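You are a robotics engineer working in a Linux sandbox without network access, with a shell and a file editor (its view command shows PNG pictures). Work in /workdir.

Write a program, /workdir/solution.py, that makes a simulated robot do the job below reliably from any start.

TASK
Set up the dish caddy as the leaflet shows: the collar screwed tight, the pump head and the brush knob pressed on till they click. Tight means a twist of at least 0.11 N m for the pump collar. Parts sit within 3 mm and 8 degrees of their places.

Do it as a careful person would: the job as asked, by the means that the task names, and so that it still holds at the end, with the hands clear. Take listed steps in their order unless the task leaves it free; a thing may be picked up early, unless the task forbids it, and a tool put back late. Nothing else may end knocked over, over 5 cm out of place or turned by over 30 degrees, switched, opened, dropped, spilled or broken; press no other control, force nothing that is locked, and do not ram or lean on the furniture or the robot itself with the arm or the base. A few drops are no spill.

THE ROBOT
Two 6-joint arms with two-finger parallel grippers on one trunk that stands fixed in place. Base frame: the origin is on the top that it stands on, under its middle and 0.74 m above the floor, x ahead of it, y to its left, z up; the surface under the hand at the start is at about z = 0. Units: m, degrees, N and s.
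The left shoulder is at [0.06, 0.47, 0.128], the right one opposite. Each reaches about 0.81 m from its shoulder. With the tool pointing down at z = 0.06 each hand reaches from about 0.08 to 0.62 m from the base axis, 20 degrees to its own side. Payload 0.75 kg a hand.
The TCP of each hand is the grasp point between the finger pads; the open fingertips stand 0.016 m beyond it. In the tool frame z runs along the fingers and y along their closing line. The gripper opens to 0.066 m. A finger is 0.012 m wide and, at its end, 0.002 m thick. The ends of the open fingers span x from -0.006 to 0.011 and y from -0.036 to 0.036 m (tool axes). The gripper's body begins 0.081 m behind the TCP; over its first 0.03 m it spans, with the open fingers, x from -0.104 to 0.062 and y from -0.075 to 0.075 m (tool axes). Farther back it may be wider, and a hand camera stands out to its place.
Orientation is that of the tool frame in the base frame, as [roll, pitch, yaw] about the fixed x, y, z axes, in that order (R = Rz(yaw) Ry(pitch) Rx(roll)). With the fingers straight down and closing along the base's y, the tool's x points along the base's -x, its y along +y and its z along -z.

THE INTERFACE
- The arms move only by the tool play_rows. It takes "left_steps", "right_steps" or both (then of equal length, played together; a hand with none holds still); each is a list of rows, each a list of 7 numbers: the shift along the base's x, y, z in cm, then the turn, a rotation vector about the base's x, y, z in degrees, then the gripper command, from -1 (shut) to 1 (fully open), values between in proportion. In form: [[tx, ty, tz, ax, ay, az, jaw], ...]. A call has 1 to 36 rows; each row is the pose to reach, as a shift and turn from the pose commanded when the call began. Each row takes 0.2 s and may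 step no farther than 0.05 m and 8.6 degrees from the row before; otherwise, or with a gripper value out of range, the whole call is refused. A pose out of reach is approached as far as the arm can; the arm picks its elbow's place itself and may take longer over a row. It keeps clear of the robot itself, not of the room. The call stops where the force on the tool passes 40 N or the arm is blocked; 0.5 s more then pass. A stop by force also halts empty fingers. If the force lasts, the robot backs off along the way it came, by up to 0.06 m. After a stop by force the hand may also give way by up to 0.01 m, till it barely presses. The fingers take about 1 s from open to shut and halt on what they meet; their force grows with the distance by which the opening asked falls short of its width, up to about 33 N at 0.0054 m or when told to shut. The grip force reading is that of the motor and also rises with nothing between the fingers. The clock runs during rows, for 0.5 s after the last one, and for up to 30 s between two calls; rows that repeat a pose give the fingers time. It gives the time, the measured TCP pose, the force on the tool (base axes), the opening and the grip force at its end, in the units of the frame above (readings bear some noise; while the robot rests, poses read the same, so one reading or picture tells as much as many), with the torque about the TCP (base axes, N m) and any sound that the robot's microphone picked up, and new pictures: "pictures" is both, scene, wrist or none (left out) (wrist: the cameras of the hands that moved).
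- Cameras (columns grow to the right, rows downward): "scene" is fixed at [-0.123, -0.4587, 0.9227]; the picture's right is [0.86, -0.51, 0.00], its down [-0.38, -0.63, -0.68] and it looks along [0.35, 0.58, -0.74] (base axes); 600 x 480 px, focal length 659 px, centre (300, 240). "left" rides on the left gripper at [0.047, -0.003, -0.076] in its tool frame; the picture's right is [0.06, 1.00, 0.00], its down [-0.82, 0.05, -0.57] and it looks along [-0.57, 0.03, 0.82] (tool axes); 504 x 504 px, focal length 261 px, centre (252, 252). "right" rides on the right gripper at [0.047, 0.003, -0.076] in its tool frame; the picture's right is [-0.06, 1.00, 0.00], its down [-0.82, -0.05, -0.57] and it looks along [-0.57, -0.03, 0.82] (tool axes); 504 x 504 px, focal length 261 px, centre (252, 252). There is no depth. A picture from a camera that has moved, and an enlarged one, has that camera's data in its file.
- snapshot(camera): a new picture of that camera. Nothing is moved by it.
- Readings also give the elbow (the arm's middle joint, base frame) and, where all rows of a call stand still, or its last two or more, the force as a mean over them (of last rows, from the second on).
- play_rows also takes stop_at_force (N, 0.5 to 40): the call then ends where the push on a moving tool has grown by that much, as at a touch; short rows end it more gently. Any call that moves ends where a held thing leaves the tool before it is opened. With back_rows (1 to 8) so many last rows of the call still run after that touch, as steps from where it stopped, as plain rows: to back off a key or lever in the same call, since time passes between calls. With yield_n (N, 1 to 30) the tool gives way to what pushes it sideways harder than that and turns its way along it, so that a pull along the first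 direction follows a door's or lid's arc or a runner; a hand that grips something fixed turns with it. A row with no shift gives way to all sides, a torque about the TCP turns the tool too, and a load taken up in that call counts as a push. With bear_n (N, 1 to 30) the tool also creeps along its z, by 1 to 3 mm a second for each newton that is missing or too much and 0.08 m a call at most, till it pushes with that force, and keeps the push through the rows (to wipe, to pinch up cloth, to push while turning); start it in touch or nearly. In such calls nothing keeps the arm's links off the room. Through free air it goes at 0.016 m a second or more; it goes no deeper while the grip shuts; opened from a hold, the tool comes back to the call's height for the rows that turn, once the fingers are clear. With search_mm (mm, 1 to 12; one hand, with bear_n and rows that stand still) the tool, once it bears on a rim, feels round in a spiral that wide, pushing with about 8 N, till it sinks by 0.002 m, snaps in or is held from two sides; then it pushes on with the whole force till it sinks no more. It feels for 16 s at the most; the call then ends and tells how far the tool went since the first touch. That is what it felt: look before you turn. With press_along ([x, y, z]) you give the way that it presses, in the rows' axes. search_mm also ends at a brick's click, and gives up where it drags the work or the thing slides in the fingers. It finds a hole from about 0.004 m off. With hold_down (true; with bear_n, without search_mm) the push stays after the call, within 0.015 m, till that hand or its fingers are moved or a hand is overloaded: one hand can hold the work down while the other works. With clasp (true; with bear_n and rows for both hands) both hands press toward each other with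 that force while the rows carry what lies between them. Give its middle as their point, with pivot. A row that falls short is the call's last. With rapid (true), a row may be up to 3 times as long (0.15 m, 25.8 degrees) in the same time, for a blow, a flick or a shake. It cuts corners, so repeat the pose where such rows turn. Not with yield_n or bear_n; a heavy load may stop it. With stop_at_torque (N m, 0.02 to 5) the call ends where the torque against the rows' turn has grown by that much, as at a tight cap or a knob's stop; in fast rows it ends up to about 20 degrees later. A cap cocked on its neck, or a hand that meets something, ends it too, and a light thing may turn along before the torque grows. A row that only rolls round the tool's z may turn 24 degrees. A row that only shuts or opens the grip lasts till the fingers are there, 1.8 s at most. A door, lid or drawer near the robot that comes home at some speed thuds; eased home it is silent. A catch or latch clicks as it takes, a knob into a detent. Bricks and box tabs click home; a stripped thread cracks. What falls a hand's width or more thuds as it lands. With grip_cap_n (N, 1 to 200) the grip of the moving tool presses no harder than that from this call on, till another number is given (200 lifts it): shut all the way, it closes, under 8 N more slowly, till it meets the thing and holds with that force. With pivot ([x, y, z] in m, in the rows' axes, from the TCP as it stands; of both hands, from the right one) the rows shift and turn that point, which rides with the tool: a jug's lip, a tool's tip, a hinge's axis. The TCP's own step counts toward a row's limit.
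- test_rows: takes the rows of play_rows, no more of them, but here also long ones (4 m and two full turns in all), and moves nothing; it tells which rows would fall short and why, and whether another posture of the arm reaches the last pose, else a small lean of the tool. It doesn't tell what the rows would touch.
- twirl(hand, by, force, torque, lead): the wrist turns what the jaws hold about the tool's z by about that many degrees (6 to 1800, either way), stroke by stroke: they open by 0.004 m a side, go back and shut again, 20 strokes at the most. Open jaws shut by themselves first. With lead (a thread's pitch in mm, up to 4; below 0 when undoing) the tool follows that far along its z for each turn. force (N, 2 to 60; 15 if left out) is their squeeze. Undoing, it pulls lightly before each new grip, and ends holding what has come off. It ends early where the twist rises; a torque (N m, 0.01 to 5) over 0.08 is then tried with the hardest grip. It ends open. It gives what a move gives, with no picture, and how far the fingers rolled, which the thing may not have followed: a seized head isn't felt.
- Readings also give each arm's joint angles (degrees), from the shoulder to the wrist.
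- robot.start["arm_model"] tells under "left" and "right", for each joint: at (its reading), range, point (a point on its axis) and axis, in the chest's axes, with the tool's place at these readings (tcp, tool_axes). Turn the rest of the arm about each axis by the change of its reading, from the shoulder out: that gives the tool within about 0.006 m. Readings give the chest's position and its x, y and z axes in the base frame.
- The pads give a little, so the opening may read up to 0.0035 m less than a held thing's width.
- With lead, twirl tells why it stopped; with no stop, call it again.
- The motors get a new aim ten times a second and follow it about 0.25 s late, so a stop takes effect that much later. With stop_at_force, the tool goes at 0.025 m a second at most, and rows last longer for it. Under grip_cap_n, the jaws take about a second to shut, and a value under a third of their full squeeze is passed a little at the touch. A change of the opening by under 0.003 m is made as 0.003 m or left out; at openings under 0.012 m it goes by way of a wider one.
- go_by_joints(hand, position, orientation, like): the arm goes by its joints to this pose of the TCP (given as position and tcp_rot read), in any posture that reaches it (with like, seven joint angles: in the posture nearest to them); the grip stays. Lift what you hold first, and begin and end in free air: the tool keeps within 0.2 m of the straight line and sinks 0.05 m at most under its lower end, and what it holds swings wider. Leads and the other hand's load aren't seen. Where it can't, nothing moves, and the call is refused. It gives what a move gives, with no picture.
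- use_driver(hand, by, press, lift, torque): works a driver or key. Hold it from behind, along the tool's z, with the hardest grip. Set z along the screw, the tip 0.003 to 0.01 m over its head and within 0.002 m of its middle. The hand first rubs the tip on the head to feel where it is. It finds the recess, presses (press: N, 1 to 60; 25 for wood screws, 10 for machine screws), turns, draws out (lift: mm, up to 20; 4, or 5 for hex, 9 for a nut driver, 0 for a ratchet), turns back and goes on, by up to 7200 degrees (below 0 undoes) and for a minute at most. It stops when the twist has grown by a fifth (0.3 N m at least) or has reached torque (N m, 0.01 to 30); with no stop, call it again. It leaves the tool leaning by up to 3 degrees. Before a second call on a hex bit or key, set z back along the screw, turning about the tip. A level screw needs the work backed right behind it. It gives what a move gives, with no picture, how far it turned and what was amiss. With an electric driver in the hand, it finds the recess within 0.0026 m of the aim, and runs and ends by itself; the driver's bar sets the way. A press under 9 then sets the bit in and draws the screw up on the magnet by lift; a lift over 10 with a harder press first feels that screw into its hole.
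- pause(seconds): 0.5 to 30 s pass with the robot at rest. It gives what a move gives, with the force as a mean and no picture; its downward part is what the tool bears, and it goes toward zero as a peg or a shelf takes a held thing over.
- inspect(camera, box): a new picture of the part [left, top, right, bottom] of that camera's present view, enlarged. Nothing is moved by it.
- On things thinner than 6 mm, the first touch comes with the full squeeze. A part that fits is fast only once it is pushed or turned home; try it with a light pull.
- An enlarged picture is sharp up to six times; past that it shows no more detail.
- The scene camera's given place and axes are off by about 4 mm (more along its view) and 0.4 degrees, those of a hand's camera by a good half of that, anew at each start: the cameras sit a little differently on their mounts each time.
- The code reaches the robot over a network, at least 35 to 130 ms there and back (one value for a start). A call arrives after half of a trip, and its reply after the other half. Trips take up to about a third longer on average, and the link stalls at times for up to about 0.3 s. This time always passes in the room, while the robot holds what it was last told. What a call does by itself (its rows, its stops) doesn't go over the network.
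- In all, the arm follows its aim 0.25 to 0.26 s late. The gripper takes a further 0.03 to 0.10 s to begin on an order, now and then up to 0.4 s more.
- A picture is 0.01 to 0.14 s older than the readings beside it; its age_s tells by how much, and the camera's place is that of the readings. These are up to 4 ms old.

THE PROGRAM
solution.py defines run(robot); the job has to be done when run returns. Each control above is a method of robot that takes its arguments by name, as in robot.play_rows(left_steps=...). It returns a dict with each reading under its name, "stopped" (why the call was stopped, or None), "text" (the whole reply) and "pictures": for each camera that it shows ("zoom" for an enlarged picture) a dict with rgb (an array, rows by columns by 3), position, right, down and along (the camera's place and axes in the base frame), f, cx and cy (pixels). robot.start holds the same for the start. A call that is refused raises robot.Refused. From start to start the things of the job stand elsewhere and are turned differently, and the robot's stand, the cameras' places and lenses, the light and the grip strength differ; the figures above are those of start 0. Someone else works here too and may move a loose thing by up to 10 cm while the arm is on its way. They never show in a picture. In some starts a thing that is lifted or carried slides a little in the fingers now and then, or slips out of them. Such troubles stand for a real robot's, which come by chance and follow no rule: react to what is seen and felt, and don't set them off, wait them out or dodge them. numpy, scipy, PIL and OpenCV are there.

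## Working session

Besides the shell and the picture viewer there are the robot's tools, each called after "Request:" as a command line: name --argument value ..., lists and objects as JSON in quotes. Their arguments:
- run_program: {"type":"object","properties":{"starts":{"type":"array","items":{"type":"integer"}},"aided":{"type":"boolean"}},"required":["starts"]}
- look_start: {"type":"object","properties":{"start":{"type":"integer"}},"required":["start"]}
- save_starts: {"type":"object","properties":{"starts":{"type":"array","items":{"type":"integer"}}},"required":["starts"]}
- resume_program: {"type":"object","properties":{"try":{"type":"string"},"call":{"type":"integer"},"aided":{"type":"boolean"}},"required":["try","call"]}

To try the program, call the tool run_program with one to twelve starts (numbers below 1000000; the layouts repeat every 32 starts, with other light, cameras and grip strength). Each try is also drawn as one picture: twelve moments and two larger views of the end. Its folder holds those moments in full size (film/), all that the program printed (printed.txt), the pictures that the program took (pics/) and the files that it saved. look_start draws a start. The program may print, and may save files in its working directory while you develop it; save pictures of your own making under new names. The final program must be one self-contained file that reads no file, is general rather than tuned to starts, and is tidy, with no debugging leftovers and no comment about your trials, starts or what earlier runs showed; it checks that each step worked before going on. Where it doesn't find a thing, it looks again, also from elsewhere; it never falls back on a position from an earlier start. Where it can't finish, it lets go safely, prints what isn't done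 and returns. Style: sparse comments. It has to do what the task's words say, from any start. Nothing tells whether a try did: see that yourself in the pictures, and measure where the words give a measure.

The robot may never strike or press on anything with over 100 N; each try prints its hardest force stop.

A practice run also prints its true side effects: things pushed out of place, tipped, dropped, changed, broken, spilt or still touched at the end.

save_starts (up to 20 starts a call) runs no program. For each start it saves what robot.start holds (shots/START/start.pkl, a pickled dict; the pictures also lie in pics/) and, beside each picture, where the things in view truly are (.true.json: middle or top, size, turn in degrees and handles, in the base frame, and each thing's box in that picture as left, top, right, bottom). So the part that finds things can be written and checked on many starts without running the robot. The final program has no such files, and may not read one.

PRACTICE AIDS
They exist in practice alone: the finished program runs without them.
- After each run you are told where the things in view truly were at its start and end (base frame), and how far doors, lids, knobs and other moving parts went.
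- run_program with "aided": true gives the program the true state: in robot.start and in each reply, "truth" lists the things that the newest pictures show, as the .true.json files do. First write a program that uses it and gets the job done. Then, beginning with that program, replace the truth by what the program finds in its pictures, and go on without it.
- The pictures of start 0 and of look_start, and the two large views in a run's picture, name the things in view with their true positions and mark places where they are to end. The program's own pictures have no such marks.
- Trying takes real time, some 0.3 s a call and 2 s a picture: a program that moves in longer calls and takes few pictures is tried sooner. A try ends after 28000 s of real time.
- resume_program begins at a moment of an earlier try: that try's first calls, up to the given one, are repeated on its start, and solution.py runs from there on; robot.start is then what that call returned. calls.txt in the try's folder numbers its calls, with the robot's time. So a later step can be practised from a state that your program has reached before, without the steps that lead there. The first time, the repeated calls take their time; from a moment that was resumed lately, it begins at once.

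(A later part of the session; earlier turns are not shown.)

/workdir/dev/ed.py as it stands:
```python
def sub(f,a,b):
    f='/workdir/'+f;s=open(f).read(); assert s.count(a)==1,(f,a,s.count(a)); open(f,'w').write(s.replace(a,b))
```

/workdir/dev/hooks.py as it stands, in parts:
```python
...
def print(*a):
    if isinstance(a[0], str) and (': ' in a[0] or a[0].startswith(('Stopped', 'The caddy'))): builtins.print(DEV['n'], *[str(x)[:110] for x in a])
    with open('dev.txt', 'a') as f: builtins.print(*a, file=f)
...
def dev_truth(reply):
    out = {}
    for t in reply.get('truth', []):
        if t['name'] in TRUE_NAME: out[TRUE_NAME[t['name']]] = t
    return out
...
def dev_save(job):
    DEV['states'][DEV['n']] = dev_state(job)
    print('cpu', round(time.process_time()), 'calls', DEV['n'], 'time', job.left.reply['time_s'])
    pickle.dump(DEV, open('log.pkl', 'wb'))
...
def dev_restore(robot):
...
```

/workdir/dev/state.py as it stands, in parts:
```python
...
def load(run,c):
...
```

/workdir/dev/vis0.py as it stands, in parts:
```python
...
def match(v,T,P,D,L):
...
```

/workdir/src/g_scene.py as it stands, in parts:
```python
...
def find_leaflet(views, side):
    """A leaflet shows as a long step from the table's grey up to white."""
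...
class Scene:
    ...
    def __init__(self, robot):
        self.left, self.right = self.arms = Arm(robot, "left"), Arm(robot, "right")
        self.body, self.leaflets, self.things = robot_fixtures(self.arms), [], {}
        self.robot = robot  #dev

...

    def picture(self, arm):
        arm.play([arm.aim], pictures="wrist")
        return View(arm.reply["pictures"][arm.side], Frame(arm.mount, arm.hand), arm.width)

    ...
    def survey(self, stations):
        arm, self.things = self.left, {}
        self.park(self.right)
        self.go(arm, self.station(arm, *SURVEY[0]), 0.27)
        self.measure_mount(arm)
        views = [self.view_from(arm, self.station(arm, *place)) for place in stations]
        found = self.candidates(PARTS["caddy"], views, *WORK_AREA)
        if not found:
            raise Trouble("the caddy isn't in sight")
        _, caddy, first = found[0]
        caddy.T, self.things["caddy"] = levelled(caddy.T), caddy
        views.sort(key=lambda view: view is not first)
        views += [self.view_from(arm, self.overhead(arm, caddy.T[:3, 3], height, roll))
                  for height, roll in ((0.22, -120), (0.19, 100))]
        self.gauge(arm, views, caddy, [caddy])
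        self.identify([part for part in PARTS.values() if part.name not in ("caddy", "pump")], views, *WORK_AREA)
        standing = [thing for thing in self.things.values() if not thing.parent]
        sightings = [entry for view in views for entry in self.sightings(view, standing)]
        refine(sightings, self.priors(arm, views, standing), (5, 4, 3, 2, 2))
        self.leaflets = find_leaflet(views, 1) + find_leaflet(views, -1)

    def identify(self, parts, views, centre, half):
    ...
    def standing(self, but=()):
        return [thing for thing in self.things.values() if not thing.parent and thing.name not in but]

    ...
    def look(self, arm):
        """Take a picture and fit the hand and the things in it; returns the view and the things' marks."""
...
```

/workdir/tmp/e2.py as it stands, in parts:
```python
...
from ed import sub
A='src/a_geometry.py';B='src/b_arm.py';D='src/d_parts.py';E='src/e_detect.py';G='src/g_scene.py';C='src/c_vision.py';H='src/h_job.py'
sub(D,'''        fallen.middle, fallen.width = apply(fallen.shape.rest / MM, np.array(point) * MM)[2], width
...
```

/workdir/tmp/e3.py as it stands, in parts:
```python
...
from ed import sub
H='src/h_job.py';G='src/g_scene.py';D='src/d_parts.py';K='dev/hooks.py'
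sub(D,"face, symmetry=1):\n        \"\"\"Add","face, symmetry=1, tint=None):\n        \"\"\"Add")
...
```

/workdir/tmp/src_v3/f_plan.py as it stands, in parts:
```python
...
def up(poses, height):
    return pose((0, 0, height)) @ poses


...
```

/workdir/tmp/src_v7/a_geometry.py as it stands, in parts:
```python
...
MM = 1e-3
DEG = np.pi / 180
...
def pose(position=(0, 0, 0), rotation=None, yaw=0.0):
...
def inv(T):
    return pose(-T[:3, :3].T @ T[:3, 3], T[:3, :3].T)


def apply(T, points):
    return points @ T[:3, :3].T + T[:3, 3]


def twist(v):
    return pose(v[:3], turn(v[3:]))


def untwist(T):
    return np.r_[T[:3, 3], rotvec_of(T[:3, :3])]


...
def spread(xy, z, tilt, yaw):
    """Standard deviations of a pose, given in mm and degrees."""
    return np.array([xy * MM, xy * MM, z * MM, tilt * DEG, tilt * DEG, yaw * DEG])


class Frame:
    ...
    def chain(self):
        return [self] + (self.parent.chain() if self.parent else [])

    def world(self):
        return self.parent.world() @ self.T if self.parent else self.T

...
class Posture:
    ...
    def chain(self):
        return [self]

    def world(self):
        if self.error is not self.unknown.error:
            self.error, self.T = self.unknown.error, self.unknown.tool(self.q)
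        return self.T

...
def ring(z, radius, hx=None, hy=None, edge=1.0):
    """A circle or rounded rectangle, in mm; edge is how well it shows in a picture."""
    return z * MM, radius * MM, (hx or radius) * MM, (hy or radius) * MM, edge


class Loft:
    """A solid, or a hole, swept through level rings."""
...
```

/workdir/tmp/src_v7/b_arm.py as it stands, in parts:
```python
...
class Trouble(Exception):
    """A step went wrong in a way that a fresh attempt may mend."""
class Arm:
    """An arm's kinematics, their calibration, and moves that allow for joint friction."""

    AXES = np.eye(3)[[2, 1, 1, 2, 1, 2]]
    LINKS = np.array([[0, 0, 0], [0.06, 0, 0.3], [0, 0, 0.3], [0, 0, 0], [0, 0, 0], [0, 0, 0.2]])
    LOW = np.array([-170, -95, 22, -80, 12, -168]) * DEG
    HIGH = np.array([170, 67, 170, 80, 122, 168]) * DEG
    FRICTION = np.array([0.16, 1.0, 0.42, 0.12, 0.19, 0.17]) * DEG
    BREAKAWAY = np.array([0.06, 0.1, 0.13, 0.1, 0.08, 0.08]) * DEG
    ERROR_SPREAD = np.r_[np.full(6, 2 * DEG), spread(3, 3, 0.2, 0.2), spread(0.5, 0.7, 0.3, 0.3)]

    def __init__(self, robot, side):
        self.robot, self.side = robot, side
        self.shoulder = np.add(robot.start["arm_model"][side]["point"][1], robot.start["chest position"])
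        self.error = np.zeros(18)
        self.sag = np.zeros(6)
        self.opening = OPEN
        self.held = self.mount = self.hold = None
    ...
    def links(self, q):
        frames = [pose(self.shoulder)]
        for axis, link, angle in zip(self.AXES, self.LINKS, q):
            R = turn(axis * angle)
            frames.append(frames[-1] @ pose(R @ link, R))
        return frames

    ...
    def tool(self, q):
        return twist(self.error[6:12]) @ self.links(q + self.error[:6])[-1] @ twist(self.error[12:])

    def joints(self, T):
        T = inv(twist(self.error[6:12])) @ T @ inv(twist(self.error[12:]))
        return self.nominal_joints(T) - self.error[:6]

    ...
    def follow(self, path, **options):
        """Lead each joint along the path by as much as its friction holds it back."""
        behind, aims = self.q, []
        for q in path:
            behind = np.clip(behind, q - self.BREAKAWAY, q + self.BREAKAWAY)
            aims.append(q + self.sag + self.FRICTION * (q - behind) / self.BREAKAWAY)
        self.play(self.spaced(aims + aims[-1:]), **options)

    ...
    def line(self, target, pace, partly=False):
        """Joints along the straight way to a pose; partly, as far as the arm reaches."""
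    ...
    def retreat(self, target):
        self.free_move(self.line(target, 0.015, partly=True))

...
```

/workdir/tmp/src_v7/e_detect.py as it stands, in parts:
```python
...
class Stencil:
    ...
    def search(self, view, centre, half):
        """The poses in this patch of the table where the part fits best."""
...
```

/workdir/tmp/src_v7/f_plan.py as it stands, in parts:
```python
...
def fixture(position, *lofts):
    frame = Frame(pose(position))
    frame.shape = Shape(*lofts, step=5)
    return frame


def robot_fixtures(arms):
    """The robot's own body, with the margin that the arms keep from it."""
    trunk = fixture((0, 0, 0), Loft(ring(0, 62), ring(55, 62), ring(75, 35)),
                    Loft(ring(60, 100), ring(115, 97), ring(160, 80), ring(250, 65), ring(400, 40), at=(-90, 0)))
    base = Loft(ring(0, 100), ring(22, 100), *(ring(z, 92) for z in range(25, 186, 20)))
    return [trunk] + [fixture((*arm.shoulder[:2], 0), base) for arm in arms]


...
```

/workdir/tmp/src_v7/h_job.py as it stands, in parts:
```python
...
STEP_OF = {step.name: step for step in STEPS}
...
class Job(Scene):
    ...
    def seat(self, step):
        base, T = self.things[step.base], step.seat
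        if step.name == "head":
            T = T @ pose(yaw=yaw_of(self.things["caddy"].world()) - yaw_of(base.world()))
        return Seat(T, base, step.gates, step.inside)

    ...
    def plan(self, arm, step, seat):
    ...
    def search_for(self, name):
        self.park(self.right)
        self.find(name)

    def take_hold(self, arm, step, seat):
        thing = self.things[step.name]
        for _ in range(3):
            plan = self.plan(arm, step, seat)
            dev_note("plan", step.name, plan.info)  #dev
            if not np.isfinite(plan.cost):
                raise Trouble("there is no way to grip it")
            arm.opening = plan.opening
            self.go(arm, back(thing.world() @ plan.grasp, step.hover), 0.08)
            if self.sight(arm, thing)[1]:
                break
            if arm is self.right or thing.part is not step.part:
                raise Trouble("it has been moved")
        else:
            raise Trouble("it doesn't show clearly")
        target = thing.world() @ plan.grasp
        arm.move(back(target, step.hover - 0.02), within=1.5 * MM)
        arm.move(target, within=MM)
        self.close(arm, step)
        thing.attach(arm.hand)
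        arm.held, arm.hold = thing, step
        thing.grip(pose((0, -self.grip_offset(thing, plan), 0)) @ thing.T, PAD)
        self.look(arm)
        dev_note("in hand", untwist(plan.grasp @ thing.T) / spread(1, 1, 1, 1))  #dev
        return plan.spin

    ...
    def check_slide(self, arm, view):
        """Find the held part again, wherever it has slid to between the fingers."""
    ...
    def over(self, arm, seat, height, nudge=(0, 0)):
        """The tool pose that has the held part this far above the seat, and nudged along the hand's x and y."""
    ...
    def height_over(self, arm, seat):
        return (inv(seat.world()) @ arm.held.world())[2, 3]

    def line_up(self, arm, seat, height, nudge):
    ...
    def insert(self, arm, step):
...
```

Request:
run_program --starts '[20]' --aided true

```text
start 20: the program ran to its end; ended at 258 s after 121 calls; force stops 0; side effects: none; picture: runs/033_start20/film.png
truly, at the start (base frame, m): stoneware caddy middle [0.305, 0.16, 0.017], turned -90.0 degrees; amber soap bottle middle [0.206, 0.277, 0.052], turned -92.0 degrees; soap pump middle [0.354, 0.378, 0.068], turned -79.0 degrees; drip cup middle [0.324, 0.471, 0.013], turned 88.0 degrees; pot brush middle [0.353, -0.012, 0.023], turned 23.0 degrees; sponge basket middle [0.097, 0.021, 0.023], turned 10.0 degrees; dry orange sponge middle [0.229, -0.015, 0.036], turned -19.0 degrees; pump collar middle [0.172, 0.377, 0.008], turned -96.0 degrees; pump head middle [0.416, 0.13, 0.009], turned -137.0 degrees; brush knob middle [0.166, 0.189, 0.014], turned 42.0 degrees; burr shaft middle [0.365, -0.18, 0.052], turned -90.0 degrees; wooden pump holder middle [0.354, 0.378, 0.023], turned -79.0 degrees; knurled grind nut middle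 [0.3, -0.17, 0.005], turned -90.0 degrees; bean hopper middle [0.215, -0.165, 0.017], turned -90.0 degrees; dish caddy leaflet middle [0.564, 0.16, 0.133], turned -90.0 degrees; mill case middle [0.315, -0.29, 0.037], turned -90.0 degrees
truly, at the end (base frame, m): stoneware caddy middle [0.305, 0.16, 0.017], turned -90.0 degrees; amber soap bottle middle [0.206, 0.277, 0.052], turned -92.0 degrees; soap pump middle [0.354, 0.378, 0.068], turned -79.0 degrees; drip cup middle [0.324, 0.471, 0.013], turned 88.0 degrees; pot brush middle [0.353, -0.012, 0.023], turned 23.0 degrees; sponge basket middle [0.097, 0.021, 0.023], turned 10.0 degrees; dry orange sponge middle [0.229, -0.015, 0.036], turned -19.0 degrees; pump collar middle [0.172, 0.377, 0.008], turned -96.0 degrees; pump head middle [0.416, 0.13, 0.009], turned -137.0 degrees; brush knob middle [0.166, 0.189, 0.014], turned 42.0 degrees; burr ring middle [0.355, -0.415, 0.012], turned -90.0 degrees; shaft bridge middle [0.275, -0.42, 0.008], turned -90.0 degrees; mill case middle [0.315, -0.29, 0.037], turned -90.0 degrees; coffee mill leaflet middle [0.564, -0.29, 0.133], turned -90.0 degrees; bean hopper middle [0.215, -0.165, 0.017], turned -90.0 degrees; wooden pump holder middle [0.354, 0.378, 0.023], turned -79.0 degrees
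odel row 3 r 130  | left hand would fall short: row 21, 22, 23, 24, 25, 26, 27, 28, 29, 30, 31, 32, 33, 34, 35, 36 (row 21: the arm would meet the robot's body; short by 
(0.3, 1) 90 0 0.005 model row 3 r 130  | left hand would fall short: row 16, 17, 18, 19, 20, 21, 22, 23, 24, 25, 26, 27, 28, 29, 30, 31, 32, 33, 34, 35, 36 (row 16: the arm would meet the rob
(0.3, 1) 270 0 0.032 model row 6 r 122  | left hand would fall short: row 20, 21, 22, 23, 24, 25, 26, 27, 28, 29, 30, 31, 32, 33, 34, 35, 36 (row 20: the arm would meet the robot's body; short
(0.3, 1) 270 24 0.032 model row 3 r 130  | left hand would fall short: row 21, 22, 23, 24, 25, 26, 27, 28, 29, 30, 31, 32, 33, 34, 35, 36 (row 21: the arm would meet the robot's body; short by 
(0.3, 1) 270 -24 0.032 model row 17 r 95  | left hand would fall short: row 23, 24, 25, 26, 27, 28, 29, 30, 31, 32, 33, 34, 35, 36 (row 23: the arm would meet the robot's body; short by 0.004 m 
(0.3, 1) 270 0 0.005 model row 4 r 128  | left hand would fall short: row 16, 17, 18, 19, 20, 21, 22, 23, 24, 25, 26, 27, 28, 29, 30, 31, 32, 33, 34, 35, 36 (row 16: the arm would meet the rob
(0.3, 1) 0 0 0.032 model row 15 r 100 joint | left hand would fall short: row 26, 27, 28, 29, 30, 31, 32, 33, 34, 35, 36 (row 26: the arm would meet the robot's body; short by 0.004 m and 0.0 degr
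(0.3, 1) 0 -24 0.032 model row 29 r 65  | left hand would fall short: row 34, 35, 36 (row 34: the arm would meet the robot's body; short by 0.005 m and 0.0 degrees; no clear posture reaches th
(0.3, 1) 0 0 0.005 model row 15 r 100 joint | left hand would fall short: row 25, 26, 27, 28, 29, 30, 31, 32, 33, 34, 35, 36 (row 25: the arm would meet the robot's body; short by 0.005 m and 0.0 
(0.3, 1) 180 0 0.032 model row 3 r 130  | left hand would fall short: row 7, 8, 9, 10, 11, 12, 13, 14, 15, 16, 17, 18, 19, 20, 21, 22, 23, 24, 25, 26, 27, 28, 29, 30, 31, 32, 33, 34, 35, 36 (r
(0.3, 1) 180 24 0.032 model row 22 r 82  | left hand would fall short: row 33, 34, 35, 36 (row 33: the arm would meet the robot's body; short by 0.004 m and 0.0 degrees; no clear posture reache
(0.3, 1) 180 -24 0.032 model row 1 r 135  | left hand would fall short: row 2, 3, 4, 5, 6, 7, 8, 9, 10, 11, 12, 13, 14, 15, 16, 17, 18, 19, 20, 21, 22, 23, 24, 25, 26, 27, 28, 29, 30, 31, 32, 33
(0.3, 1) 180 0 0.005 model row 3 r 130  | left hand would fall short: row 5, 6, 7, 8, 9, 10, 11, 12, 13, 14, 15, 16, 17, 18, 19, 20, 21, 22, 23, 24, 25, 26, 27, 28, 29, 30, 31, 32, 33, 34, 35,
```

```bash
cd /workdir; python3 - <<'E'
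import re
for l in open('runs/033_start20/printed.txt'):
    m=re.match(r'(\(.*?\) \S+ \S+ \S+) model row (\d+) r (\d+) (joint)? ?\| (.*)',l)
    if m:
        k=re.search(r'row (\d+)',m[5]);print(m[1],'model',m[3],m[4] or '','robot',k and 130-2.5*(int(k[1])-3))
E
```

```text
(1, 0.2) 270 0 0.032 model 95  robot 80.0
(1, 0.2) 270 24 0.032 model 95  robot 80.0
(1, 0.2) 270 0 0.005 model 105  robot 95.0
(1, 0.2) 0 0 0.032 model 65  robot 65.0
(1, 0.2) 0 24 0.032 model 105  robot 110.0
(1, 0.2) 0 -24 0.032 model 65  robot 52.5
(1, 0.2) 0 0 0.005 model 75  robot 75.0
(1, 0.2) 180 0 0.032 model 115  robot 107.5
(1, 0.2) 180 24 0.032 model 62  robot 52.5
(1, 0.2) 180 -24 0.032 model 130  robot 130.0
(1, 0.2) 180 0 0.005 model 122  robot 115.0
(1, -0.45) 90 0 0.032 model 95  robot 82.5
(1, -0.45) 90 -24 0.032 model 95  robot 80.0
(1, -0.45) 90 0 0.005 model 105  robot 100.0
(1, -0.45) 270 0 0.032 model 95  robot 82.5
(1, -0.45) 270 24 0.032 model 95  robot 80.0
(1, -0.45) 270 0 0.005 model 105  robot 100.0
(1, -0.45) 0 0 0.032 model 70  robot 65.0
(1, -0.45) 0 24 0.032 model 110  robot 112.5
(1, -0.45) 0 0 0.005 model 75  robot 80.0
(1, -0.45) 180 0 0.032 model 120  robot 107.5
(1, -0.45) 180 -24 0.032 model 130  robot 130.0
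(1, -0.45) 180 0 0.005 model 128  robot 117.5
(0.3, 1) 90 0 0.032 model 128  robot 87.5
(0.3, 1) 90 24 0.032 model 95  robot 80.0
(0.3, 1) 90 -24 0.032 model 130  robot 85.0
(0.3, 1) 90 0 0.005 model 130  robot 97.5
(0.3, 1) 270 0 0.032 model 122  robot 87.5
(0.3, 1) 270 24 0.032 model 130  robot 85.0
(0.3, 1) 270 -24 0.032 model 95  robot 80.0
(0.3, 1) 270 0 0.005 model 128  robot 97.5
(0.3, 1) 0 0 0.032 model 100 joint robot 72.5
(0.3, 1) 0 -24 0.032 model 65  robot 52.5
(0.3, 1) 0 0 0.005 model 100 joint robot 75.0
(0.3, 1) 180 0 0.032 model 130  robot 120.0
(0.3, 1) 180 24 0.032 model 82  robot 55.0
(0.3, 1) 180 -24 0.032 model 135  robot 132.5
(0.3, 1) 180 0 0.005 model 130  robot 125.0
```

```bash
cd /workdir/dev; cat > t36.py <<'E'
import re,glob,sys,collections
S=collections.defaultdict(list)
for d in sorted(sum([glob.glob(f'../runs/{p}*') for p in sys.argv[1:]],[])):
    cur=None;R=collections.defaultdict(list)
    for l in open(d+'/dev.txt'):
        m=re.match(r'\d+ plan (\w+)',l)
        if m: cur=m[1]
        m=re.match(r'\d+ rests at (\S+) (\S+)',l)
        if m: R[cur].append(float(m[1]))
    for k,v in R.items(): S[k].append((d[-3:],[x for x in v if x>4]))
for k,v in S.items(): print(k,len(v),[(a,b) for a,b in v if b])
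E
python3 t36.py 023 025 030 032
```

```text
bottle 38 []
pump 38 []
collar 38 []
head 37 [('103', [8.8]), ('118', [4.4]), ('119', [4.1]), ('124', [10.1, 10.2, 5.0]), ('129', [5.0]), ('148', [4.3]), ('166', [7.2])]
cup 37 [('160', [14.5])]
brush 37 []
knob 37 [('162', [7.1]), ('172', [7.5, 7.6, 7.5, 6.3, 8.4])]
basket 35 [('162', [4.5])]
sponge 35 [('121', [10.4])]
```

```bash
cd /workdir/dev; cat crop.py | head -20; python3 crop.py 032_start172 knob 291 295 298 302 334 339; python3 - <<'E'
import pickle,sys,numpy as np
sys.path.insert(0,'../src')
from a_geometry import *
np.set_printoptions(precision=1,suppress=True)
L=pickle.load(open('../runs/032_start172/log.pkl','rb'))
for l in L['looks']:
    if 286<l['n']<354:
        t=l['truth'];print(l['n'],*[f"{k} {np.array(t[k]['centre'])*1e3} t{t[k]['tilt']} e{apply(l['things'][k],np.array([0,0,t[k]['size'][2]/2]))[:2]*1e3}" for k in('knob','brush','cup') if k in t],np.round(l['q']/DEG))
E
```

```text
"""crop.py RUN name n...: overlay cropped round a thing"""
import sys;sys.path.insert(0,'/workdir/dev')
from draw import *
run,name=sys.argv[1:3];L=pickle.load(open(f'/workdir/runs/{run}/log.pkl','rb'));ims=[]
for n in map(int,sys.argv[3:]):
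    lk=min(L['looks'],key=lambda l:abs(l['n']-n));v,th=view_of(run,L,lk);t=th[name]
    p=v.pixels(apply(t.world(),t.shape.skin));c=(p.min(0)+p.max(0))/2;h=int(np.ptp(p,axis=0).max()*.65)+5
    im=cv2.getRectSubPix(overlay(v,th,4),(8*h,8*h),tuple(map(float,c*4)));im=cv2.resize(im,(480,480),interpolation=cv2.INTER_AREA)
    cv2.putText(im,str(lk['n']),(5,30),0,1,(0,0,255),2);ims.append(im)
mont(ims,'/workdir/tmp/m.png',min(len(ims),3),1)
287 knob [342. 141. 107.] t1 e[343.6 140.3] brush [344. 141.  46.] t0 e[344.9 140. ] cup [344. 142.  33.] t0 e[345.6 140.5] [-41.  16.  92. -19.  72.  94.]
291 knob [343. 141.  86.] t0 e[344.8 140.2] brush [344. 141.  46.] t0 e[345.  140.4] cup [344. 142.  33.] t0 e[345.7 140.9] [-41.  17.  95. -19.  68.  95.]
295 knob [345. 139.  81.] t0 e[346.2 138.5] brush [344. 140.  46.] t0 e[345.7 139.1] cup [344. 142.  33.] t0 e[345.8 140.6] [-41.  18.  95. -20.  67.  96.]
298 knob [344. 139.  88.] t1 e[345.7 138.5] brush [344. 139.  46.] t0 e[345.7 138.9] cup [344. 141.  33.] t0 e[345.8 140.6] [-41.  18.  94. -19.  69.  95.]
302 knob [345. 137.  81.] t2 e[346.8 136.1] brush [345. 139.  46.] t0 e[346.3 138.1] cup [344. 141.  33.] t0 e[345.9 140.2] [-41.  18.  94. -20.  68.  95.]
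307 knob [346. 139.  86.] t2 e[347.4 138.2] brush [345. 139.  46.] t0 e[346.3 138.5] cup [344. 141.  33.] t0 e[345.9 140.6] [-40.  19.  93. -21.  70.  96.]
311 knob [346. 138.  81.] t1 e[348.2 137.4] brush [345. 139.  46.] t0 e[346.8 138.3] cup [344. 141.  33.] t0 e[345.9 140.3] [-40.  19.  94. -22.  68.  97.]
317 knob [345. 136.  87.] t2 e[347.  135.7] brush [345. 139.  46.] t0 e[346.6 138.6] cup [344. 141.  33.] t0 e[345.8 140.5] [-40.  19.  93. -21.  70.  95.]
319 knob [345. 138.  86.] t2 e[347. 137.] brush [345. 139.  46.] t0 e[346.7 138.6] cup [344. 141.  33.] t0 e[345.8 140.4] [-40.  19.  93. -22.  70.  96.]
323 knob [345. 136.  80.] t7 e[346.4 135.7] brush [345. 139.  46.] t0 e[346.6 138.5] cup [344. 141.  33.] t0 e[345.8 140.4] [-40.  19.  95. -22.  68.  97.]
326 knob [346. 137.  86.] t2 e[348.3 136.7] brush [345. 139.  46.] t0 e[346.5 138.2] cup [344. 141.  33.] t0 e[345.6 140.1] [-36.  19.  95. -30.  69. 102.]
330 knob [346. 136.  82.] t1 e[347.9 135.8] brush [345. 138.  46.] t0 e[346.6 137.8] cup [344. 141.  33.] t0 e[345.8 139.9] [-36.  19.  97. -31.  67. 104.]
334 knob [344. 137.  86.] t2 e[346.3 137.3] brush [345. 139.  46.] t0 e[346.2 138.1] cup [344. 141.  33.] t0 e[345.7 140.2] [-36.  18.  96. -31.  68. 103.]
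339 knob [344. 138.  74.] t1 e[345.8 138.1] brush [343. 139.  46.] t0 e[345. 138.] cup [344. 141.  33.] t0 e[345.4 139.9] [-36.  19.  98. -32.  66. 105.]
349 knob [344. 140.  74.] t1 e[345.9 139.9] brush [344. 140.  47.] t1 e[345.1 139.1] cup [344. 141.  33.] t0 e[345.5 139.9] [-36.  18.  99. -33.  65. 106.]
353 knob [344. 140.  73.] t0 e[345.9 140.2] brush [344. 140.  46.] t0 e[345.6 139.8] cup [344. 141.  33.] t0 e[345.5 140.1] [-32.  15.  95. -31.  73. 105.]
```

View /workdir/tmp/m.png

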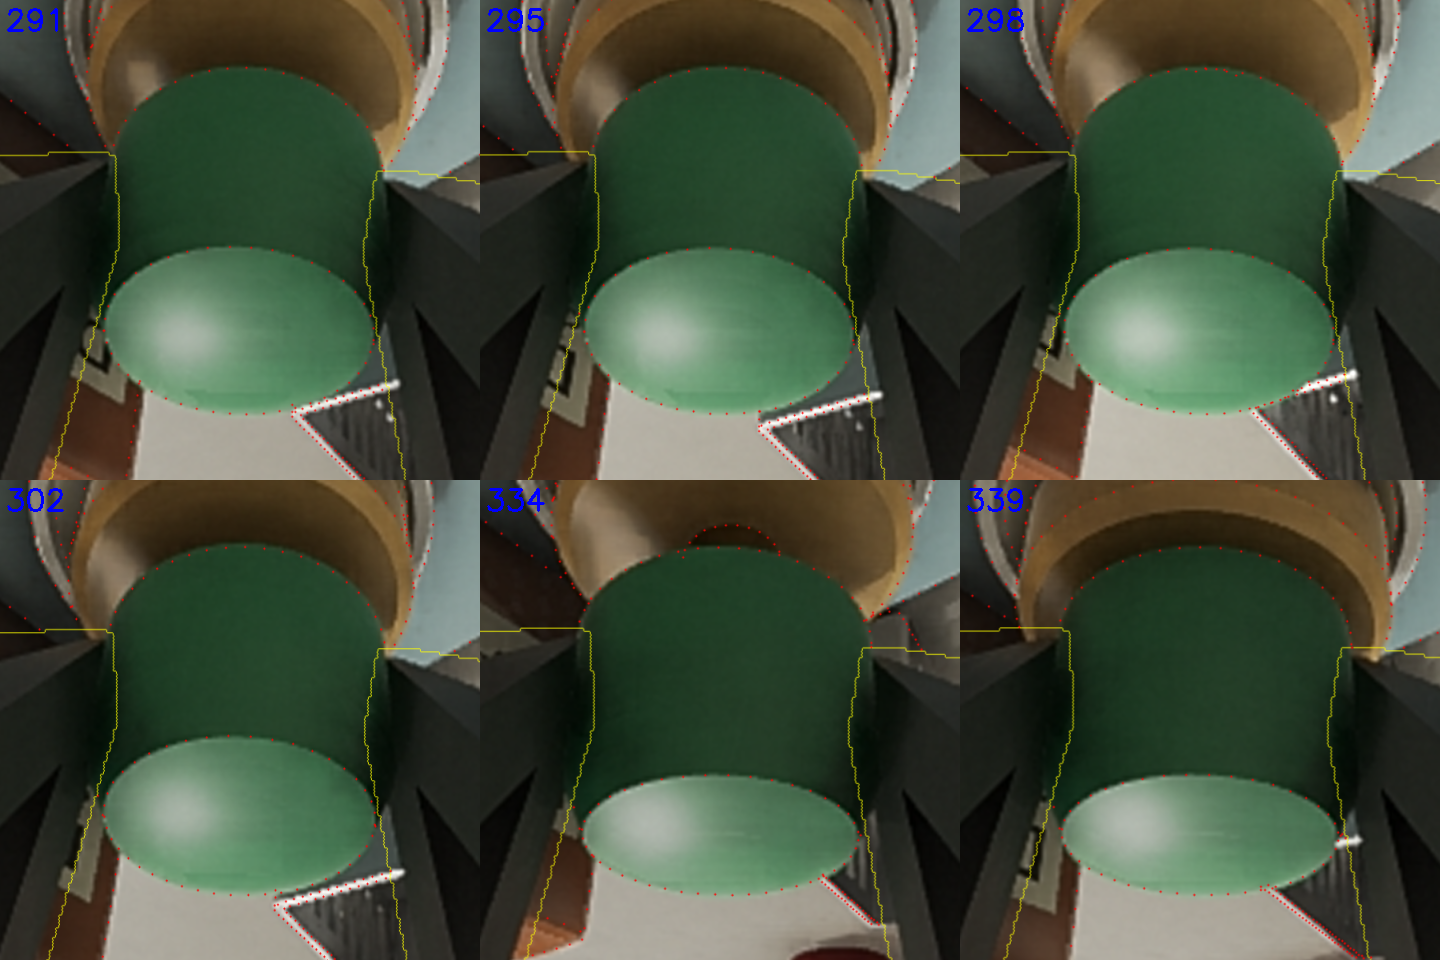

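```bash
cd /workdir/dev; python3 - <<'E'
from ed import sub
# recentre + margin
sub('src/g_scene.py','''        self.leaflets = find_leaflet(views, 1) + find_leaflet(views, -1)
''','''        self.recentre(arm, [view.camera.parent.parent.q for view in views])
        self.leaflets = find_leaflet(views, 1) + find_leaflet(views, -1)

    def recentre(self, arm, postures):
        """Pictures don't fix the scene as a whole, so lay it where the arm's readings need the least correction."""
        read = np.array([arm.links(q)[-1][:2, 3] for q in postures])
        fitted = np.array([arm.tool(q)[:2, 3] for q in postures])
        spin = np.angle(np.vdot(*((points - points.mean(axis=0)) @ (1, 1j) for points in (fitted, read))))
        T = pose((*read.mean(axis=0), 0), yaw=spin) @ pose((*-fitted.mean(axis=0), 0))
        arm.error = np.r_[arm.error[:6], untwist(T @ twist(arm.error[6:12])), arm.error[12:]]
        for thing in self.standing():
            thing.T = T @ thing.T
''')
sub('src/b_arm.py','spread(3, 3, 0.2, 0.2), spread(0.5','spread(6, 3, 0.2, 0.2), spread(0.5')
sub('src/f_plan.py','''def robot_fixtures(arms):
    """The robot's own body, with the margin that the arms keep from it."""
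    trunk = fixture((0, 0, 0), Loft(ring(0, 62), ring(55, 62), ring(75, 35)),
                    Loft(ring(60, 100), ring(115, 97), ring(160, 80), ring(250, 65), ring(400, 40), at=(-90, 0)))
    base = Loft(ring(0, 100), ring(22, 100), *(ring(z, 92) for z in range(25, 186, 20)))
    return [trunk] + [fixture((*arm.shoulder[:2], 0), base) for arm in arms]
''','''def robot_fixtures(arms, margin):
    """The robot's own body, grown by a margin in mm."""

    def column(*rings, at=(0, 0)):
        return Loft(*(ring(z, radius + margin) for z, radius in rings), at=at)

    trunk = fixture((0, 0, 0), column((0, 50), (55, 50), (75, 23)),
                    column((60, 88), (115, 85), (160, 68), (250, 53), (400, 28), at=(-90, 0)))
    base = column((0, 88), (22, 88), *((z, 80) for z in range(25, 186, 20)))
    return [trunk] + [fixture((*arm.shoulder[:2], 0), base) for arm in arms]
''')
sub('src/g_scene.py','''        self.body, self.leaflets, self.things = robot_fixtures(self.arms), [], {}
''','''        self.margin, self.leaflets, self.things = 12, [], {}
        self.body = robot_fixtures(self.arms, self.margin)
''')
sub('src/g_scene.py','''    def picture(self, arm):''','''    def cut_margin(self):
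        """Plan closer to the robot's body; its own guard still keeps the arms off it."""
        self.margin = max(self.margin - 5, 0)
        self.body = robot_fixtures(self.arms, self.margin)

    def picture(self, arm):''')
sub('src/h_job.py','''            if not np.isfinite(plan.cost):
                raise Trouble("there is no way to grip it")''','''            if not np.isfinite(plan.cost):
                self.cut_margin()
                self.search_for(thing.chain()[-1].name)
                raise Trouble("there is no way to grip it")''')
E
cat > x_wig.py <<'E'
def wiggle(job, arm, seat, height, r, n=20):
    a = np.arange(1, n + 1) / 10 * 2 * np.pi
    rad = r * np.sin(np.pi * np.arange(1, n + 1) / n) ** 0.5 if 1 else r
    rad = np.nan_to_num(rad)
    arm.follow([arm.joints(job.over(arm, seat, height, (q * np.cos(b), q * np.sin(b))) @ inv(arm.hand.T)) for q, b in zip(rad, a)])
def run(robot):
    job = dev_restore(robot); arm = job.left; step = STEP_OF[arm.held.name]; seat = job.seat(step); gate = seat.gates[0]
    k = 0
    for r, depth in ((2.0, 3), (3.0, 3), (2.0, 2)):
      for ang in (0, 90, 180, 270, 45):
        nudge = 1.8 * MM * np.array([np.cos(ang * DEG), np.sin(ang * DEG)])
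        job.line_up(arm, seat, gate + 0.004, nudge)
        for aim in (gate - .001, gate - .004): arm.follow(arm.line(job.over(arm, seat, aim, nudge), 0.006))
        h = job.height_over(arm, seat); o = f'{h / MM:.1f}'
        if h > gate - .003:
            wiggle(job, arm, seat, h - depth * MM, r * MM); h2 = job.height_over(arm, seat)
            arm.follow(arm.line(job.over(arm, seat, min(h2 - .003, gate - .006)), 0.006))
            o += f'>{h2 / MM:.1f}>{job.height_over(arm, seat) / MM:.1f}'
        job.check_slide(arm, job.look(arm)[0]); t = dev_truth(arm.reply)
        builtins.print(o, f"t{t[step.name]['tilt']}" if step.name in t else '', end=' | ')
        arm.retreat(up(arm.hand.world(), gate + 0.006 - job.height_over(arm, seat)))
      builtins.print()
    dev_save(job)
E
cd ..; python3 build.py 032_start172:287 dev/x_wig.py && python3 -c "import solution; print('ok')"
```

```text
ok
```

```bash
cd /workdir; cat dev/x_wig.py; wc -l src/*
```

```text
def wiggle(job, arm, seat, height, r, n=20):
    a = np.arange(1, n + 1) / 10 * 2 * np.pi
    rad = r * np.sin(np.pi * np.arange(1, n + 1) / n) ** 0.5 if 1 else r
    rad = np.nan_to_num(rad)
    arm.follow([arm.joints(job.over(arm, seat, height, (q * np.cos(b), q * np.sin(b))) @ inv(arm.hand.T)) for q, b in zip(rad, a)])
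def run(robot):
    job = dev_restore(robot); arm = job.left; step = STEP_OF[arm.held.name]; seat = job.seat(step); gate = seat.gates[0]
    k = 0
    for r, depth in ((2.0, 3), (3.0, 3), (2.0, 2)):
      for ang in (0, 90, 180, 270, 45):
        nudge = 1.8 * MM * np.array([np.cos(ang * DEG), np.sin(ang * DEG)])
        job.line_up(arm, seat, gate + 0.004, nudge)
        for aim in (gate - .001, gate - .004): arm.follow(arm.line(job.over(arm, seat, aim, nudge), 0.006))
        h = job.height_over(arm, seat); o = f'{h / MM:.1f}'
        if h > gate - .003:
            wiggle(job, arm, seat, h - depth * MM, r * MM); h2 = job.height_over(arm, seat)
            arm.follow(arm.line(job.over(arm, seat, min(h2 - .003, gate - .006)), 0.006))
            o += f'>{h2 / MM:.1f}>{job.height_over(arm, seat) / MM:.1f}'
        job.check_slide(arm, job.look(arm)[0]); t = dev_truth(arm.reply)
        builtins.print(o, f"t{t[step.name]['tilt']}" if step.name in t else '', end=' | ')
        arm.retreat(up(arm.hand.world(), gate + 0.006 - job.height_over(arm, seat)))
      builtins.print()
    dev_save(job)
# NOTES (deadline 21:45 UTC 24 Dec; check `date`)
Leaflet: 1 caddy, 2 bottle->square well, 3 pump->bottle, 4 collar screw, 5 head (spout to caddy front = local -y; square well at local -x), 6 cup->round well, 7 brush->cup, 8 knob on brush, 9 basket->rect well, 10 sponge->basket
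shots/0..31 saved (save_starts counted as SHOWN: no new layout left -> must say so in closing words; use fresh start numbers). dev/mont.py OUT cols scale files.. = montage. no matplotlib.
  256 src/a_geometry.py
  209 src/b_arm.py
  213 src/c_vision.py
  137 src/d_parts.py
   95 src/e_detect.py
  146 src/f_plan.py
  328 src/g_scene.py
  668 src/h_job.py
 2052 total
```

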